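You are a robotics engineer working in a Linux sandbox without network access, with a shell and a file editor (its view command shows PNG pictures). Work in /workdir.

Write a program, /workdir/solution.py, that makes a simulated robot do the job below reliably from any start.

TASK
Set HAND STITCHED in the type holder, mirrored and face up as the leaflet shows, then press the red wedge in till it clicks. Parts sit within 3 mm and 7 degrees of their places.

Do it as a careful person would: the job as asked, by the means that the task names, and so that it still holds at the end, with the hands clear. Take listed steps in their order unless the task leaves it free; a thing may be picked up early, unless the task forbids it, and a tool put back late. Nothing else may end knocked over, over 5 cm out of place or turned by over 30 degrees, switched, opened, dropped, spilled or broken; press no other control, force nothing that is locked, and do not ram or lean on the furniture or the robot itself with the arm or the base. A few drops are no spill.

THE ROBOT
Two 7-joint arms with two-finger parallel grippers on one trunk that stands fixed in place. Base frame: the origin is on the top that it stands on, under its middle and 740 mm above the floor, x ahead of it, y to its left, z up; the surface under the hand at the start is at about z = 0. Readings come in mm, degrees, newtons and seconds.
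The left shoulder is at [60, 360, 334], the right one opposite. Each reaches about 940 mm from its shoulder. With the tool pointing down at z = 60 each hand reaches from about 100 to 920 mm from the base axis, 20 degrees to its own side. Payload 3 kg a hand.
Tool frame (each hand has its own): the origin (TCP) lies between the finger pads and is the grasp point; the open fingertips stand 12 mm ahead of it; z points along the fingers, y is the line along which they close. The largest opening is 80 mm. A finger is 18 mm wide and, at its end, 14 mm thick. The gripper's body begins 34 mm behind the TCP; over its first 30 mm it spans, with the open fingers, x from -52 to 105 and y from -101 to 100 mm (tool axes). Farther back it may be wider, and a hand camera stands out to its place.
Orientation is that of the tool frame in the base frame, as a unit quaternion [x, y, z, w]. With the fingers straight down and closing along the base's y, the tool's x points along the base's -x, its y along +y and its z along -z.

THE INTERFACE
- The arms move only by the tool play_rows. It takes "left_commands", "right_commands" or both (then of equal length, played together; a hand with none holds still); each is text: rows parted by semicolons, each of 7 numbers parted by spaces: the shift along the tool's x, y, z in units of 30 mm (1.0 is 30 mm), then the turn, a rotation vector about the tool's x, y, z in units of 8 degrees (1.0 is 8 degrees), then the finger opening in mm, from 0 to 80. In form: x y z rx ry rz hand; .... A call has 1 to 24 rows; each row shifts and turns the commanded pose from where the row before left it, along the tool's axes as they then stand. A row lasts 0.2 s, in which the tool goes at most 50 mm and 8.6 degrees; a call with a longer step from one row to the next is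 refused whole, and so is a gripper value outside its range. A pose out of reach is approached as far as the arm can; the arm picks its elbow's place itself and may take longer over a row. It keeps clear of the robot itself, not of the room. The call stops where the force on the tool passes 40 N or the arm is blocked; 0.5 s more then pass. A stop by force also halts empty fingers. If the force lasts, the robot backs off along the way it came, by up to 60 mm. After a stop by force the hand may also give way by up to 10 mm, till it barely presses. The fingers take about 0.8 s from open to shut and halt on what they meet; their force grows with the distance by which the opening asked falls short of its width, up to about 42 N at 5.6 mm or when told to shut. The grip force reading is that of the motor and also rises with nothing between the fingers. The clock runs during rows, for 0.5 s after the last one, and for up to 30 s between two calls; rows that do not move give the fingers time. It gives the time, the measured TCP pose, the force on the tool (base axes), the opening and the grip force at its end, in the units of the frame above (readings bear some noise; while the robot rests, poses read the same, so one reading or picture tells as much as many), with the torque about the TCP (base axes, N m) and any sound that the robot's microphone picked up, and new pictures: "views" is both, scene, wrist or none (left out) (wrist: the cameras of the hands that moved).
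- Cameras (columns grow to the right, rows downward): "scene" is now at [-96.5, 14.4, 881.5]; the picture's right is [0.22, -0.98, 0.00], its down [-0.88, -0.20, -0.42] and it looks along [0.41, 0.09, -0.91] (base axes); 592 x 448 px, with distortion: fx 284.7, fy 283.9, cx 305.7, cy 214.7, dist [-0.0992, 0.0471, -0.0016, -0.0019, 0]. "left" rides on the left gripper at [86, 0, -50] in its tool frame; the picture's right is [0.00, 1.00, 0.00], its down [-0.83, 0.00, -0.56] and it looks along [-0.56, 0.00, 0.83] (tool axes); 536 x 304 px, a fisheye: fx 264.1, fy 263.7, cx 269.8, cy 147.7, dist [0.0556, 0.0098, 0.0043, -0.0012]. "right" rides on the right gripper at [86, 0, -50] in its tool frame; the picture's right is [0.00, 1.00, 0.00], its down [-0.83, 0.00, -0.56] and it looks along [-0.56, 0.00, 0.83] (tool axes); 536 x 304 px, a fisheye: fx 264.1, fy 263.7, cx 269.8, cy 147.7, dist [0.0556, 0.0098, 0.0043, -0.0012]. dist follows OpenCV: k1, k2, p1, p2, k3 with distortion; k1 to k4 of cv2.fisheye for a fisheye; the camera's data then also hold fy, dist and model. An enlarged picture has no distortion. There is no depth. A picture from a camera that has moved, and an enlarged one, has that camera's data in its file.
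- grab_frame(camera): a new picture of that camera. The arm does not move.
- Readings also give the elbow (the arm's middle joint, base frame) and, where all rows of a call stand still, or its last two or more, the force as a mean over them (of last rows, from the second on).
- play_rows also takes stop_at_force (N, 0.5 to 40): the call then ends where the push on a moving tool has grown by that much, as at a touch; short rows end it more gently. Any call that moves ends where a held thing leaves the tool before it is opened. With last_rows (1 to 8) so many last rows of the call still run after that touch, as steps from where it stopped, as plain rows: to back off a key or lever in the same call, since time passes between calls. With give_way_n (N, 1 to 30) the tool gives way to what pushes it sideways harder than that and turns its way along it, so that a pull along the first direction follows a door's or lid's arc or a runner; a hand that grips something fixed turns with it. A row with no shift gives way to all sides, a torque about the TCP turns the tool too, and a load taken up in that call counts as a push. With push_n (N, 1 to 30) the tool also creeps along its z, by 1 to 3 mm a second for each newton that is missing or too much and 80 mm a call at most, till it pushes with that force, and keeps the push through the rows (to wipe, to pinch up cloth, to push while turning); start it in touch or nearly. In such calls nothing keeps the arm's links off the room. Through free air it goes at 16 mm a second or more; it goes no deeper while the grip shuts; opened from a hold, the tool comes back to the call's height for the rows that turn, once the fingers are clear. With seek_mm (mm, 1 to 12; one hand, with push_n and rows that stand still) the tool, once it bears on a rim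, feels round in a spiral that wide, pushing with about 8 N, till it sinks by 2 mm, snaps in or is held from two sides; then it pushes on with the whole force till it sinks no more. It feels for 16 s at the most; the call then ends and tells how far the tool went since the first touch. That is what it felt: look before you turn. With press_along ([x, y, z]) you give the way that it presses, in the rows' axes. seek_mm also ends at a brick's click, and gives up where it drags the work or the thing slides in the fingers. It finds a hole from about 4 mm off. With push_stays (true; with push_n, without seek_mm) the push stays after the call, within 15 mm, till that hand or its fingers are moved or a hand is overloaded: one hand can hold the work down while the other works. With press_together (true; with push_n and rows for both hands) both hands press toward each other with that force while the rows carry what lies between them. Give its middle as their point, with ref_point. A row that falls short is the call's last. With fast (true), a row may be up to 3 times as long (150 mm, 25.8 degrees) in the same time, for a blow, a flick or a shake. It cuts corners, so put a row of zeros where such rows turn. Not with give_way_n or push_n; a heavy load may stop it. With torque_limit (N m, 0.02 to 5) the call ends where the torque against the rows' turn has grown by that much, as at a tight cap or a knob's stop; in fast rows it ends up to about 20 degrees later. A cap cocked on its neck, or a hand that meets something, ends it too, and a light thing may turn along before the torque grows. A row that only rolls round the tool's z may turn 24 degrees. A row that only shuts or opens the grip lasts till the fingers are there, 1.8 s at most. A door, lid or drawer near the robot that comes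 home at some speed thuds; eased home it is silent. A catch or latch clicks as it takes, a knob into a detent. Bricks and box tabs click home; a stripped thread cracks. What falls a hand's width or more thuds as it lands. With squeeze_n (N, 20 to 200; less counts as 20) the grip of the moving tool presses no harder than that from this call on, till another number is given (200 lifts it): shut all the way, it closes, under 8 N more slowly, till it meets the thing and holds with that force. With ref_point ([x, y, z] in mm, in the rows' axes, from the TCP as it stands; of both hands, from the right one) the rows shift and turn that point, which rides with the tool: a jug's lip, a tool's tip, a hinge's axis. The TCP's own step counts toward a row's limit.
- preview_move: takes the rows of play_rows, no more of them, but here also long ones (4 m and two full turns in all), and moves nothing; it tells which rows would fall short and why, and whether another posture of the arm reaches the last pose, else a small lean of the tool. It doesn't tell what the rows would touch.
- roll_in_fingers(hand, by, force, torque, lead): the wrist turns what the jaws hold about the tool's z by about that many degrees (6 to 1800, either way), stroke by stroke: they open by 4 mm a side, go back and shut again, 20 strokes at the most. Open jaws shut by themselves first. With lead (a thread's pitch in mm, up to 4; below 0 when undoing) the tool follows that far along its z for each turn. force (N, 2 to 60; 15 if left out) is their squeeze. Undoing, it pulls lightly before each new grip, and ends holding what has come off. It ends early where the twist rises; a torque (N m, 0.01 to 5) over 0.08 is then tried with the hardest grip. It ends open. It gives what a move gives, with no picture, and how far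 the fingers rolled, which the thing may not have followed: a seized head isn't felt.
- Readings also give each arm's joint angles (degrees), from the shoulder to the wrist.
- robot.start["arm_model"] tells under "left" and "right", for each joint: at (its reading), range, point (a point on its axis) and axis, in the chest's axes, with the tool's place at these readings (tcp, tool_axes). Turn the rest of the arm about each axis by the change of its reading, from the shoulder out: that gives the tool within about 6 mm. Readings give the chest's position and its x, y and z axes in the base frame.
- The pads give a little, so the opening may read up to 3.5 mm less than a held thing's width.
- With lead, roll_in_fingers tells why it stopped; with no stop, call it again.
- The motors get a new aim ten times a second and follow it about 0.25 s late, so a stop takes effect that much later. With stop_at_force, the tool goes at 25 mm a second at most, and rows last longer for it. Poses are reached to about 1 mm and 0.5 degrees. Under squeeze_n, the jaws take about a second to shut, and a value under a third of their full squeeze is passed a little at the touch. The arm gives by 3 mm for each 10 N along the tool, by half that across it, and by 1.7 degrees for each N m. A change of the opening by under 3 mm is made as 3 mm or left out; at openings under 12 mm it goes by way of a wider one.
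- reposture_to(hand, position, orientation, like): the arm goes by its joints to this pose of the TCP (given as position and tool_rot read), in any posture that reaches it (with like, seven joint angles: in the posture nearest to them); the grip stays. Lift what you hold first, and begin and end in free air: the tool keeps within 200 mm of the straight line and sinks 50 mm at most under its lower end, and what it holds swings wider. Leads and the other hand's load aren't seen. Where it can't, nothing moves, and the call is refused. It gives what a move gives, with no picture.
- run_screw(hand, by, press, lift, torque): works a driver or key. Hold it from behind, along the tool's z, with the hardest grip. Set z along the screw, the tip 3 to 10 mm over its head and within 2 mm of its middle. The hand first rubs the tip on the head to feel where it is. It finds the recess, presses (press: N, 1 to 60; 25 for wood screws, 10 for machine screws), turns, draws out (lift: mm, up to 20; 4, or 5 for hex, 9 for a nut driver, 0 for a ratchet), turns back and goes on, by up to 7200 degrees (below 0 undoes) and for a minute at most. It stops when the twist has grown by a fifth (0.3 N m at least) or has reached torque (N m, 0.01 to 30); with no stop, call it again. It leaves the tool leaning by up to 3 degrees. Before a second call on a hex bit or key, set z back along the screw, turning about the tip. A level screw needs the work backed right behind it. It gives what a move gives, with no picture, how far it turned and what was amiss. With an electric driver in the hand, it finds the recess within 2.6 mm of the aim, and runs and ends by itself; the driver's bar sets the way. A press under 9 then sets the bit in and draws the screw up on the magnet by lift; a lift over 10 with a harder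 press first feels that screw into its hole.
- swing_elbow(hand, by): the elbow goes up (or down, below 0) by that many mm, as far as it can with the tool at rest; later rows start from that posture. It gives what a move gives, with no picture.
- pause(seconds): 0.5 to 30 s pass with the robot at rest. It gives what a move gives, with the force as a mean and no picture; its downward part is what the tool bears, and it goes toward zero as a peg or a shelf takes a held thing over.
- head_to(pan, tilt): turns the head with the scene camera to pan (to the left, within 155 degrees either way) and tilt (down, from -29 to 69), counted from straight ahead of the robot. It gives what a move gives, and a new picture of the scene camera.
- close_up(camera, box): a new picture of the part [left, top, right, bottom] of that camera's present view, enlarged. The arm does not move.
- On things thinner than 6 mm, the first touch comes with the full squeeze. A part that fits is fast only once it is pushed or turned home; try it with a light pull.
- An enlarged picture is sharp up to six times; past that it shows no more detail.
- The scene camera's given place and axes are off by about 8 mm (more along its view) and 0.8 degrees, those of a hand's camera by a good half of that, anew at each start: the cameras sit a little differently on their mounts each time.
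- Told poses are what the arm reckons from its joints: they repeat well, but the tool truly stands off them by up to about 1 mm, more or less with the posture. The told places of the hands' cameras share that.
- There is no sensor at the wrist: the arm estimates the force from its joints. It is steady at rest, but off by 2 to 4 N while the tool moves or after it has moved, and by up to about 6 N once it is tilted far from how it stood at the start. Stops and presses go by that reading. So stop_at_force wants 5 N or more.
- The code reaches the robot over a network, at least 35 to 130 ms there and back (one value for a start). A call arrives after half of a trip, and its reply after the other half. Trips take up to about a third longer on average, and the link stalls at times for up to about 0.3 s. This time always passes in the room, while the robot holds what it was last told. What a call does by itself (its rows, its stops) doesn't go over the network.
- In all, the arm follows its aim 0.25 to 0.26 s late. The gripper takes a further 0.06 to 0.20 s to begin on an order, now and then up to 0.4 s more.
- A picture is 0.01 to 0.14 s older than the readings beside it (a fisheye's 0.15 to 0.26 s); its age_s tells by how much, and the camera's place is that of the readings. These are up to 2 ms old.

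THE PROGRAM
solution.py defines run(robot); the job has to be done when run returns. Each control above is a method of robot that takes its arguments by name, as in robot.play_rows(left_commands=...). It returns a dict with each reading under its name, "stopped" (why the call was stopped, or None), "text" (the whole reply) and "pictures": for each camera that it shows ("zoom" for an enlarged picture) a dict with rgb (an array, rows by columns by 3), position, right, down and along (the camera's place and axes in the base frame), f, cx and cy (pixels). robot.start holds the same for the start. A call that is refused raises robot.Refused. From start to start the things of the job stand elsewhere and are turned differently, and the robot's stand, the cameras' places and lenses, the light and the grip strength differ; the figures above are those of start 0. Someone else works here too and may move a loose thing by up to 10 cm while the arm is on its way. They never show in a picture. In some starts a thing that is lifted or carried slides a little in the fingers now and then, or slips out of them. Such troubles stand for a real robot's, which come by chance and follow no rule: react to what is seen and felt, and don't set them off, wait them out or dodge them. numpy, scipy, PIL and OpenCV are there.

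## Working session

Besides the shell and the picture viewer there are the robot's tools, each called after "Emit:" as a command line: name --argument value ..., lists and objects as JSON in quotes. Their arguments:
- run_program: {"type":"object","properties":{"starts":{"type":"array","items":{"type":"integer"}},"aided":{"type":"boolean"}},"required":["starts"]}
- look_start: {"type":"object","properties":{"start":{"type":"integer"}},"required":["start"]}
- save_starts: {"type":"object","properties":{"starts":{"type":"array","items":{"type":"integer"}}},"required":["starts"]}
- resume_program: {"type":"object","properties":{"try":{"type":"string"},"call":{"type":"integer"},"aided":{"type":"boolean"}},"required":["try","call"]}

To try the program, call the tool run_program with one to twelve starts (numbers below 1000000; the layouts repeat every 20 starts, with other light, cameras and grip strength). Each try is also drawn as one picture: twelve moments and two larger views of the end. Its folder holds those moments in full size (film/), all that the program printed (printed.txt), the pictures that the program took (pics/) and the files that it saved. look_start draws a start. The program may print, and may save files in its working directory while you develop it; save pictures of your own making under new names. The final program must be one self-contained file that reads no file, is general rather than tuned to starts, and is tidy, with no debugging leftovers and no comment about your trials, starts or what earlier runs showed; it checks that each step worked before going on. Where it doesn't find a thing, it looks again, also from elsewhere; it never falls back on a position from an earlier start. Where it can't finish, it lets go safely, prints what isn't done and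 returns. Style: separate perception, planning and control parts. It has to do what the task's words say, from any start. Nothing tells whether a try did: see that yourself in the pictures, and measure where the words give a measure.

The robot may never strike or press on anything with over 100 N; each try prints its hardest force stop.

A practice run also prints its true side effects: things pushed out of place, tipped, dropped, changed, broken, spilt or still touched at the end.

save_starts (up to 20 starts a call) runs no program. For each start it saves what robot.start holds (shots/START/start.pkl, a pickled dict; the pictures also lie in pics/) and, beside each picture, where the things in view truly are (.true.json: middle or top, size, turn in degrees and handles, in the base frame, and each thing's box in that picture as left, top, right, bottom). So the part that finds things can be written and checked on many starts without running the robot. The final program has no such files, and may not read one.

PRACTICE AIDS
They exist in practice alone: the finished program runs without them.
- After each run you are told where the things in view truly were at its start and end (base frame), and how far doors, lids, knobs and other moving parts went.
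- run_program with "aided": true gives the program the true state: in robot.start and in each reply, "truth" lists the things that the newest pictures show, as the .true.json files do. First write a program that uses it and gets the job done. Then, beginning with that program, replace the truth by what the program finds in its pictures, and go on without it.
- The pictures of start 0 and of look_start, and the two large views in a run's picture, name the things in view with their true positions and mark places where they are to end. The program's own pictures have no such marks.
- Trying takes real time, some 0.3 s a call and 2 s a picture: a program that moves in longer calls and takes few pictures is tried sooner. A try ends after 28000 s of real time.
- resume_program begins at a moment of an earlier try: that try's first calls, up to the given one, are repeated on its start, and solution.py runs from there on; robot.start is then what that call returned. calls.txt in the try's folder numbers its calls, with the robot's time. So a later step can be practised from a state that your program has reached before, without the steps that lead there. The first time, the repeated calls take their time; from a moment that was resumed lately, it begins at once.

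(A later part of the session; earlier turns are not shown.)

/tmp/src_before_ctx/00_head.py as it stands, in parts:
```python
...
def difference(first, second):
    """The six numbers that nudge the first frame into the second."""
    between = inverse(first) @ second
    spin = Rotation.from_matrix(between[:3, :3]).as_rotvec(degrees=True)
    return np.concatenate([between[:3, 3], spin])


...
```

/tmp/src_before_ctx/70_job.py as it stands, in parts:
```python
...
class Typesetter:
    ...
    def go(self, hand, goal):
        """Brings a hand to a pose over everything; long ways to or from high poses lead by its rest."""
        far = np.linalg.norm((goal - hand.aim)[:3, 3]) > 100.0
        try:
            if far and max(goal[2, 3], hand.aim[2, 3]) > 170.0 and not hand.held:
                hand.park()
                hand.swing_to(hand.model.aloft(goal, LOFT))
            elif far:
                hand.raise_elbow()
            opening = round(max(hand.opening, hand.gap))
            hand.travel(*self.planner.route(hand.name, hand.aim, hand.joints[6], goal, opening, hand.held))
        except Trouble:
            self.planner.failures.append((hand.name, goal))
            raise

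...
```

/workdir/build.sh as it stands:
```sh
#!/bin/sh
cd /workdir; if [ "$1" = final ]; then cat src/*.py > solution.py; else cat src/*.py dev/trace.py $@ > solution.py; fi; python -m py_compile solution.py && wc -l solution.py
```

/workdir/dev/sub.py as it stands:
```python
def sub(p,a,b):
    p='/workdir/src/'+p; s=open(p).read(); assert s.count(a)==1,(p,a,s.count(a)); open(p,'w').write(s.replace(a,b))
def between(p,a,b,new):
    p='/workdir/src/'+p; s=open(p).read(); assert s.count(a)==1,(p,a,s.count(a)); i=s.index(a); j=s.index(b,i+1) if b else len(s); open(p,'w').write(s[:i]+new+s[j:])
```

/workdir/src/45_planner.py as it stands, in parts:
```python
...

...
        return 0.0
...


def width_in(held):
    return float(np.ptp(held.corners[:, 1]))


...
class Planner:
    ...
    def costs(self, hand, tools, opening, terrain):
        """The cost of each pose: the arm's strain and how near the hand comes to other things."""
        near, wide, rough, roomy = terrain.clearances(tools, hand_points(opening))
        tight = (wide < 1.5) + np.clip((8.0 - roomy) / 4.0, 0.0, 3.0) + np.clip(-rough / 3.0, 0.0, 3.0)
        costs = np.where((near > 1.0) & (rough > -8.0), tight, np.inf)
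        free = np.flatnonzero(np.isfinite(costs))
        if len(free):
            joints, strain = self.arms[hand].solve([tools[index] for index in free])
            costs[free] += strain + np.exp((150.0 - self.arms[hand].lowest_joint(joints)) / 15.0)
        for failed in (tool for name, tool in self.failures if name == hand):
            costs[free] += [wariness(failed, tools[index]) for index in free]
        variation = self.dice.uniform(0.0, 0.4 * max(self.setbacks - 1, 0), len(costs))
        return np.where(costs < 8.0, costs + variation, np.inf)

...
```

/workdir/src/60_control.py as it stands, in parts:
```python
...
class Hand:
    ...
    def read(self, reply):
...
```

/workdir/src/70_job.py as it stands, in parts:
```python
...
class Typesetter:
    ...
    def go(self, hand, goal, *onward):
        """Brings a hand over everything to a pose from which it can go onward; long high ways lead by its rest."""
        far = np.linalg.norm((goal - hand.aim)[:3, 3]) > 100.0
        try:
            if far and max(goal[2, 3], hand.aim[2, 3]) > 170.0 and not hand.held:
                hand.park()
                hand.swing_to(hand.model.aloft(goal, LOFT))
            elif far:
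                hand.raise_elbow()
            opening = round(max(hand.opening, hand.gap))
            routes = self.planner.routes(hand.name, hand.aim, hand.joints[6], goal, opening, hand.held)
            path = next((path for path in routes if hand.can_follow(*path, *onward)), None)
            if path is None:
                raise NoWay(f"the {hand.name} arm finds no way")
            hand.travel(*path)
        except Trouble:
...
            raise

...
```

Emit:
run_program --starts '[16]'

```text
start 16: the program ran to its end; ended at 139 s after 84 calls; force stops 0; side effects: none; picture: runs/030_start16/film.png
truly, at the start (base frame, mm): type holder middle [247.0, 179.0, 13.0], turned -40.0 degrees; spacer block middle [287.0, -168.0, 15.0], turned -93.0 degrees; letter d type middle [261.0, 470.0, 17.0], turned -95.0 degrees; letter e type middle [350.0, -170.0, 17.0], turned 42.0 degrees; letter h type middle [253.0, -164.0, 17.0], turned -57.0 degrees; letter c type middle [342.0, -123.0, 17.0], turned -91.0 degrees; letter t type middle [284.0, -70.0, 17.0], turned -115.0 degrees; letter i type middle [338.0, -82.0, 17.0], turned 146.0 degrees; letter t type middle [255.0, 420.0, 17.0], turned -97.0 degrees; spacer block middle [310.0, 464.0, 15.0], turned -91.0 degrees; letter d type middle [348.0, 359.0, 17.0], turned -93.0 degrees; letter n type middle [249.0, 371.0, 17.0], turned 86.0 degrees; letter a type middle [298.0, 365.0, 17.0], turned -91.0 degrees; letter h type middle [360.0, 458.0, 17.0], turned -91.0 degrees; spacer block middle [354.0, 408.0, 15.0], turned -8.0 degrees; type leaflet middle [606.0, 180.0, 133.0], turned -89.0 degrees
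truly, at the end (base frame, mm): type holder middle [247.0, 179.0, 13.0], turned -40.0 degrees; spacer block middle [287.0, -168.0, 15.0], turned -93.0 degrees; letter d type middle [261.0, 470.0, 17.0], turned -95.0 degrees; letter e type middle [350.0, -170.0, 17.0], turned 42.0 degrees; letter h type middle [253.0, -164.0, 17.0], turned -57.0 degrees; letter c type middle [342.0, -123.0, 17.0], turned -91.0 degrees; letter t type middle [284.0, -70.0, 17.0], turned -115.0 degrees; letter i type middle [338.0, -82.0, 17.0], turned 146.0 degrees; letter t type middle [255.0, 420.0, 17.0], turned -97.0 degrees; letter s type middle [248.0, -63.0, 17.0], turned -94.0 degrees; spacer block middle [310.0, 464.0, 15.0], turned -91.0 degrees; letter d type middle [348.0, 359.0, 17.0], turned -93.0 degrees; letter n type middle [249.0, 371.0, 17.0], turned 86.0 degrees; letter a type middle [298.0, 365.0, 17.0], turned -91.0 degrees; letter h type middle [360.0, 458.0, 17.0], turned -91.0 degrees; spacer block middle [354.0, 408.0, 15.0], turned -8.0 degrees
```

```bash
cd /workdir && ./build.sh && grep "tot " $(ls -d runs/* | tail -1)/out.txt
```

```text
2194 solution.py
l tot 5.1 grip 0.9 strain 4.2 yaw -92 lean 25 roll -5 [262 466 26.] clr [ 4 4 34 30.] q [ -3 10 -21 169 -104 22 -14.] | 3 row 2 (row 2: joint 4 at its end; short by 34.0 mm; another )
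l tot 5.6 grip 1.4 strain 4.2 yaw -92 lean 25 roll -5 [262 462 24.] clr [ 2 2 35 31.] q [ -2 10 -21 169 -104 22 -13.] | 3 row 2 (row 2: joint 4 at its end; short by 35.0 mm; another )
l tot 5.6 grip 1.1 strain 4.4 yaw -95 lean 25 roll 0 [262 471 28.] clr [ 9 9 38 33.] q [ -8 9 -18 169 -120 21 -1.] | 3 row 2 (row 2: joint 4 at its end; short by 43.0 mm; another )
l tot 5.6 grip 1.4 strain 4.2 yaw -92 lean 25 roll -5 [263 471 28.] clr [ 6 6 35 31.] q [ -4 9 -21 169 -104 22 -15.] | 3 row 2 (row 2: joint 4 at its end; short by 33.0 mm; another )
l tot 6.3 grip 0.8 strain 3.5 yaw -5 lean 0 roll 12 [262 468 27.] clr [5 5 4 0.] q [ -33 12 -5 166 -124 10 82.] | 3 row 2 (row 2: joint 4 at its end; short by 40.0 mm; another )
l tot 6.3 grip 1.5 strain 3.9 yaw -90 lean 25 roll -11 [263 466 26.] clr [ 2 -1 30 26.] q [-15 9 -8 169 -88 26 -27.] | 3 row 2 (row 2: joint 4 at its end; short by 11.0 mm; another )
l tot 6.6 grip 1.3 strain 3.3 yaw -5 lean 0 roll 12 [267 467 27.] clr [5 5 4 0.] q [ -31 12 -6 165 -123 9 81.] | 3 row 2, 3 (row 2: joint 4 at its end; short by 47.0 mm; another )
l tot 6.9 grip 2.0 strain 3.9 yaw -90 lean 25 roll -11 [263 471 28.] clr [ 4 -2 32 28.] q [-16 9 -8 169 -88 26 -28.] | 3 row 2 (row 2: joint 4 at its end; short by 11.0 mm; another )
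l tot 6.9 grip 1.3 strain 3.6 yaw -5 lean 0 roll 12 [257 468 27.] clr [5 5 4 0.] q [ -35 11 -3 166 -126 10 82.] | 3 row 2 (row 2: joint 4 at its end; short by 44.0 mm; another )
l tot 7.1 grip 1.7 strain 4.0 yaw -5 lean 0 roll 18 [262 467 27.] clr [ 1 1 10 7.] q [ -24 10 -9 168 -123 15 86.] | 3 row 2 (row 2: joint 4 at its end; short by 45.0 mm; another )
l tot 7.1 grip 2.8 strain 3.4 yaw -87 lean 25 roll -16 [264 466 28.] clr [ 1 -3 28 24.] q [-13 10 -7 169 -74 30 -37.] | 3 OK
l tot 7.3 grip 2.3 strain 3.9 yaw -90 lean 25 roll -11 [263 462 26.] clr [ 1 0 34 29.] q [-14 10 -8 170 -88 26 -26.] | 3 row 2 (row 2: joint 4 at its end; short by 13.0 mm; another )
l tot 7.4 grip 2.2 strain 3.8 yaw -5 lean 0 roll 18 [267 467 27.] clr [ 1 1 10 7.] q [ -22 10 -9 167 -122 15 85.] | 3 row 2 (row 2: joint 4 at its end; short by 39.0 mm; another )
l tot 7.8 grip 2.2 strain 4.2 yaw -5 lean 0 roll 18 [257 467 27.] clr [ 1 1 10 7.] q [ -25 10 -8 168 -125 16 87.] | 3 row 2 (row 2: joint 4 at its end; short by 51.0 mm; another )
l tot 8.1 grip 0.6 strain 4.4 yaw -95 lean 25 roll 0 [262 466 26.] clr [ 7 7 36 -99.] q [ -7 10 -18 169 -120 22 1.] | 3 row 2 (row 2: joint 4 at its end; short by 43.0 mm; another )
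l tot 8.1 grip 3.6 strain 3.5 yaw -87 lean 25 roll -16 [264 471 31.] clr [ 1 -2 27 27.] q [-14 9 -6 169 -73 30 -39.] | 3 OK
l tot 8.2 grip 3.8 strain 3.5 yaw -87 lean 25 roll -16 [263 462 28.] clr [ 1 -1 28 24.] q [-12 10 -6 169 -73 30 -37.] | 3 OK
l tot 8.5 grip 1.1 strain 4.4 yaw -95 lean 25 roll 0 [261 462 24.] clr [ 5 5 38 -99.] q [ -6 10 -18 169 -120 22 2.] | 3 row 2 (row 2: joint 4 at its end; short by 44.0 mm; another )
l tot 9.4 grip 1.4 strain 5.0 yaw -98 lean 25 roll 5 [261 471 28.] clr [ 6 6 31 -99.] q [ -15 9 -12 170 -135 23 13.] | 3 row 2 (row 2: joint 4 at its end; short by 44.0 mm; another )
l tot 10.1 grip 2.2 strain 6.5 yaw 175 lean 0 roll -18 [267 467 27.] clr [ 1 1 10 7.] q [ -16 11 -15 167 -123 14 -93.] | 3 row 2 (row 2: joint 4 at its end; short by 40.0 mm; another )
l tot 10.5 grip 2.8 strain 3.1 yaw -13 lean 25 roll 16 [260 467 28.] clr [ 2 -2 -3 -3.] q [-14 10 -6 168 -59 31 29.] | 3 OK
r tot 2.8 grip 1.1 strain 1.5 yaw -95 lean 25 roll 0 [262 471 28.] clr [ 9 9 38 33.] q [ 68 77 15 49 -16 31 -185.] | 3 row 3 (row 3: meets the robot's body; short by 10.0 mm; no clear )
r tot 2.9 grip 0.9 strain 1.8 yaw -92 lean 25 roll -5 [262 466 26.] clr [ 4 4 34 30.] q [ 63 78 24 50 -17 33 -190.] | 3 OK
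r tot 3.2 grip 1.4 strain 1.6 yaw -92 lean 25 roll -5 [262 462 24.] clr [ 2 2 35 31.] q [ 61 77 25 52 -19 31 -189.] | 3 OK
r tot 3.7 grip 1.4 strain 2.1 yaw -92 lean 25 roll -5 [263 471 28.] clr [ 6 6 35 31.] q [ 64 79 24 46 -16 34 -191.] | 3 OK
r tot 5.1 grip 0.6 strain 1.3 yaw -95 lean 25 roll 0 [262 466 26.] clr [ 7 7 36 -99.] q [ 67 76 16 52 -17 30 -184.] | 3 row 3 (row 3: meets the robot's body; short by 10.0 mm; no clear )
r tot 5.5 grip 1.1 strain 1.2 yaw -95 lean 25 roll 0 [261 462 24.] clr [ 5 5 38 -99.] q [ 66 74 16 55 -18 28 -184.] | 3 row 3 (row 3: meets the robot's body; short by 7.0 mm; no clear )
r tot 5.7 grip 1.4 strain 1.2 yaw -98 lean 25 roll 5 [261 471 28.] clr [ 6 6 31 -99.] q [ 73 75 6 51 -14 29 -180.] | 3 row 3 (row 3: meets the robot's body; short by 22.0 mm; no clear )
r tot 5.7 grip 1.5 strain 3.2 yaw -90 lean 25 roll -11 [263 466 26.] clr [ 2 -1 30 26.] q [ 61 80 27 46 -10 36 -199.] | 3 OK
r tot 6.2 grip 2.3 strain 2.7 yaw -90 lean 25 roll -11 [263 462 26.] clr [ 1 0 34 29.] q [ 60 79 28 50 -12 35 -198.] | 3 OK
r tot 6.6 grip 2.2 strain 3.0 yaw 175 lean 0 roll -18 [257 467 27.] clr [ 1 1 10 7.] q [ 75 81 2 37 1 44 -100.] | 3 row 3 (row 3: meets the robot's body; short by 10.0 mm; no clear )
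r tot 6.7 grip 1.7 strain 3.6 yaw 175 lean 0 roll -18 [262 467 27.] clr [ 1 1 10 7.] q [ 75 82 2 36 1 45 -101.] | 3 row 3 (row 3: meets the robot's body; short by 10.0 mm; no clear )
r tot 6.9 grip 2.2 strain 3.2 yaw -5 lean 0 roll 18 [257 467 27.] clr [ 1 1 10 7.] q [76 81 0 37 3 44 79.] | 3 row 3 (row 3: meets the robot's body; short by 10.0 mm; no clear )
r tot 6.9 grip 1.7 strain 3.8 yaw -5 lean 0 roll 18 [262 467 27.] clr [ 1 1 10 7.] q [76 82 1 35 3 45 79.] | 3 row 3 (row 3: meets the robot's body; short by 10.0 mm; no clear )
r tot 7.0 grip 2.0 strain 3.9 yaw -90 lean 25 roll -11 [263 471 28.] clr [ 4 -2 32 28.] q [ 63 82 26 42 -9 38 -199.] | 3 OK
r tot 8.1 grip 2.2 strain 4.5 yaw 175 lean 0 roll -18 [267 467 27.] clr [ 1 1 10 7.] q [ 75 83 2 34 1 46 -101.] | 3 row 3 (row 3: meets the robot's body; short by 10.0 mm; no clear )
r tot 8.4 grip 2.2 strain 4.7 yaw -5 lean 0 roll 18 [267 467 27.] clr [ 1 1 10 7.] q [75 83 1 34 3 46 78.] | 3 row 3 (row 3: meets the robot's body; short by 10.0 mm; no clear )
r tot 10.5 grip 3.8 strain 5.6 yaw -87 lean 25 roll -16 [263 462 28.] clr [ 1 -1 28 24.] q [ 59 81 30 45 -5 40 -205.] | 3 OK
r tot 10.7 grip 2.8 strain 6.8 yaw -87 lean 25 roll -16 [264 466 28.] clr [ 1 -3 28 24.] q [ 61 83 29 40 -3 42 -206.] | 3 OK
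```

```bash
cd /workdir && cat > /tmp/ed.py <<'E'
exec(open('/workdir/dev/sub.py').read())
between('45_planner.py','def are_alike(','def width_in(','''def wariness(failed, tool):
    """The further cost of a tool pose that is like one at which something went wrong."""
    if np.linalg.norm((failed - tool)[:2, 3]) > 45.0:
        return 0.0
    angle = np.linalg.norm(difference(failed, tool)[3:])
    return 2.0 * np.exp(-(angle / 4.0) ** 2) + np.exp(-(angle / 25.0) ** 2)


''')
sub('45_planner.py','[2.0 * are_alike(failed, tools[index]) for index in free]','[wariness(failed, tools[index]) for index in free]')
sub('70_job.py','''            self.planner.failures.append((hand.name, goal))
''','''            self.planner.failures.append((hand.name, (goal, *onward)[-1]))
''')
E
python /tmp/ed.py && ./build.sh && cat dev/show.py && python dev/show.py 4 0.6 029_start183:13,98 029_start198:56 027_start196:39; grep -A40 "TROUBLE a spacer" runs/029_start183/out.txt | grep find_pieces | head -2 | sed -E 's/z\[[^]]*\]//g; s/  +/ /g; s/\. / /g' | cut -c1-600;  grep -A60 "TROUBLE a spacer" runs/029_start198/out.txt | grep find_pieces | head -2 | sed -E 's/z\[[^]]*\]//g; s/  +/ /g; s/\. / /g' | cut -c1-600
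```

```text
2197 solution.py
# python dev/show.py cols scale run:n,n run:n ...
exec(open('/workdir/dev/ld.py').read())
ims=[]
for arg in sys.argv[3:]:
    run,ns=arg.split(':'); L,V=runlog(run)
    for n in map(int,ns.split(',')): ims.append(label(bgr(V[n]),f'{run[4:]} v{n}'))
sheet(ims,int(sys.argv[1]),scale=float(sys.argv[2]))
 111.8 #76 find_pieces v21 => (<A [304.5 277.8 15.8] h-84.0 m0.93>, <D [354.4 277.7 15.8] h-85.4 m0.91>, <N [254.8 277.8 15.8] h-87.5 m0.85>, <P [304.6 327.5 15.8] h-94.1 m0.83>, <T [254.9 327.8 15.8] h-89.2 m0.77>, <H [354.4 377.5 15.8] h-84.8 m0.81>, <D [254.8 377.4 15.8] h-89.0 m0.79>, <_ [354.2 327.7 14.9] h-0.9 m0.85>, <_ [283.4 356 14.9] h98.9 m0.80>) (3.3s)
 123.3 #81 find_pieces v22 => (<E [ 365.9 -271.8 15.7] h167.7 m0.85>, <S [ 362.5 -239.2 15.7] h-22.2 m0.88>, <L [ 290.3 -219 15.8] h-77.5 m0.85>, <T [ 283.6 -169.7 15.8] h-87.4 m0.90>, <C [ 321.4 -217.9 15.8] h164.3 m0.78>, <H [ 248 -275.2 15.8] h99.3 m0.83>, <I [ 254.6 -193.7 15.8] h173.5 m0.79>, <# [ 240.9 -226 16 ] h1.9 m0.78>, <_ [ 297.2 -268.1 14.9] h101.1 m0.71>) (2.7s)
 383.0 #272 find_pieces v64 => (<L [ 293.9 -304.7 15.8] h-85.8 m0.86>, <# [ 260.9 -296.1 13 ] h-65.0 m0.93>, <_ [ 319.4 -285.9 14.9] h171.6 m0.79>) (0.5s)
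 412.2 #290 find_pieces v68 => (<H [346.8 217.9 15.8] h-96.1 m0.87>, <A [277.2 131.2 15.7] h-95.8 m0.93>, <N [228.6 141.6 15.7] h-100.0 m0.95>, <P [287.7 179.7 15.7] h-106.3 m0.92>, <D [249.5 238.9 15.7] h-99.9 m0.94>, <_ [336.2 169.4 14.9] h166.6 m0.84>) (1.1s)
```

View /workdir/v.png

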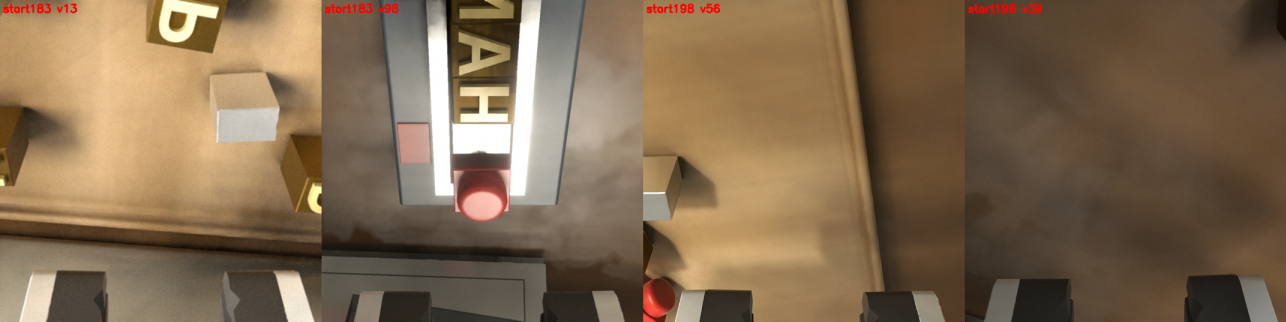

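```bash
cd /workdir && ls && wc -l src/*.py && cat src/30_checks.py
```

```text
__pycache__
build.sh
dev
list.txt
m0.png
m1.png
m2.png
m3.png
mont.py
pics
runs
shots
solution.py
src
start0
tools_list.py
v.png
v1.png
v2.png
    98 src/00_head.py
   182 src/05_things.py
    80 src/10_view.py
   108 src/20_edges.py
    29 src/22_fingers.py
   174 src/24_holder.py
   213 src/28_pieces.py
    74 src/29_fallen.py
    77 src/30_checks.py
   132 src/38_bench.py
   114 src/40_arm.py
   306 src/45_planner.py
   144 src/60_control.py
   391 src/70_job.py
  2122 total
# ======================================================================================
# Perception: checking a piece where it is expected
# ======================================================================================


def find_again(view, piece, boxes):
    """A loose piece as a close view shows it, within a few mm of where it is expected; or None."""
    if piece.kind in STROKES and piece.upright:
        read = read_face(view, piece, 6.0, piece.kind, (-7.5, 0.0, 7.5))
        found = fit_resting(view, read, boxes)
        return found if read.match > 0.55 and found.match > 0.5 else None
    fits, offsets = [], square_map(4.5, 0.5).reshape(-1, 3)
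    for guess in [piece] + [Piece(SPACER, piece.pose @ FACE_DOWN)] * (piece.kind == SPACER and piece.upright):
        points, directions = shown_edges(view, guess, boxes)
        if len(points):
            support = edge_support(view, apply(guess.pose, points), directions @ guess.pose[:3, :3].T, offsets, 0.4)
            fits.append(fit_resting(view, guess.moved(shift(*offsets[support.argmax()])), boxes))
    return best_scored((fit.match + 0.05 * fit.upright, fit) for fit in fits if fit.match > 0.5)


def fit_held(view, held, play):
    """The piece between the fingers, in the tool's frame; it may have slid by about play (mm)."""
    view = view.placed(np.eye(4), view.mount)
    points, directions = shown_edges(view, held, ())
    if len(points) < 25:
        return Piece(held.kind, held.pose, 0.0)
    steps = np.arange(-2 * play, 2 * play + 0.1, 0.5)
    offsets = grid(steps, [0.0], steps).reshape(-1, 3)
    options = []
    for pitch in np.arange(-6 * play, 6 * play + 0.1, 3.0):
        frame = held.moved(turn(y=pitch)).pose
        support = edge_support(view, apply(frame, points), directions @ frame[:3, :3].T, offsets, 0.25)
        support -= 0.3 * (offsets**2).sum(1) / play**2 + 0.03 * (pitch / play) ** 2
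        options.append((support.max(), shift(*offsets[support.argmax()]) @ frame))
    rough = Piece(held.kind, best_scored(options))
    points, directions = shown_edges(view, rough, ())

    def moved(step):
        return rough.moved(shift(*step[:3]) @ turn(y=step[3])).pose

    step, (matches,) = fit_edges([(view, points, directions)], lambda step: [(moved(step), view.camera)],
                                 (0.5, 0.3, 0.5, 2.0), (0.9, 0.5))
    return Piece(held.kind, moved(step), float(matches.mean()))


def rim_likeness(view, holder, piece):
    """Whether a piece's top, in hue or in brightness, is like the holder's blue plate (0) or its steel rim (1)."""
    looks, height = [], piece.corners[:, 2].max()
    for ys, z in ((range(-5, 6, 2), height), ((-24, -22, 22, 24), PLATE[2]), ((-12, 12), RIM_OUTSIDE[2])):
        points = grid(piece.place[0] + np.linspace(-1.0, 3.5, 6), ys, [z]).reshape(-1, 3)
        red, blue, light = sample(view.hues, view.project(apply(holder, points))).T
        looks.append([np.median(red - blue), np.median(light)])
    top, plate, rim = np.array(looks)
    return ((top - plate) / np.maximum(rim - plate, [0.06, 0.4])).max()


def find_set(view, holder, index):
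    """The piece at that place of the line, in the holder's frame, or None."""
    nominal = line_piece(index)
    piece = nominal.carried_by(holder)
    if piece.shape.metal == "brass":
        found = read_face(view, piece, 5.0, piece.kind, (0.0,)).seen_from(holder)
        return found if found.match > 0.6 and abs(found.place[1]) < 2.0 else None
    x, y, z = piece.shape.half
    points, directions = along_segments([[(end, -y, z), (end, y, z)] for end in (-x, x)], 1.0, 1.0)
    steps = np.arange(-4.0 if index else -2.0, 6.1, 0.25)
    support = edge_support(view, apply(piece.pose, points), directions @ holder[:3, :3].T,
                           np.outer(steps, holder[:3, 0]), 0.3) / len(points) - 0.015 * steps**2
    found = Piece(piece.kind, nominal.pose @ shift(steps[support.argmax()]), support.max())
    if piece.kind == SPACER:
        shown = rim_likeness(view, holder, nominal) > 0.45
    else:
        knob = apply(holder @ found.pose, square_map(3.0, 1.0) + UP * piece.shape.corners[:, 2].max())
        shown = np.median(sample(view.hues, view.project(knob))[..., :2].sum(-1)) > 0.14
    return found if shown and found.match > 0.3 else None
```

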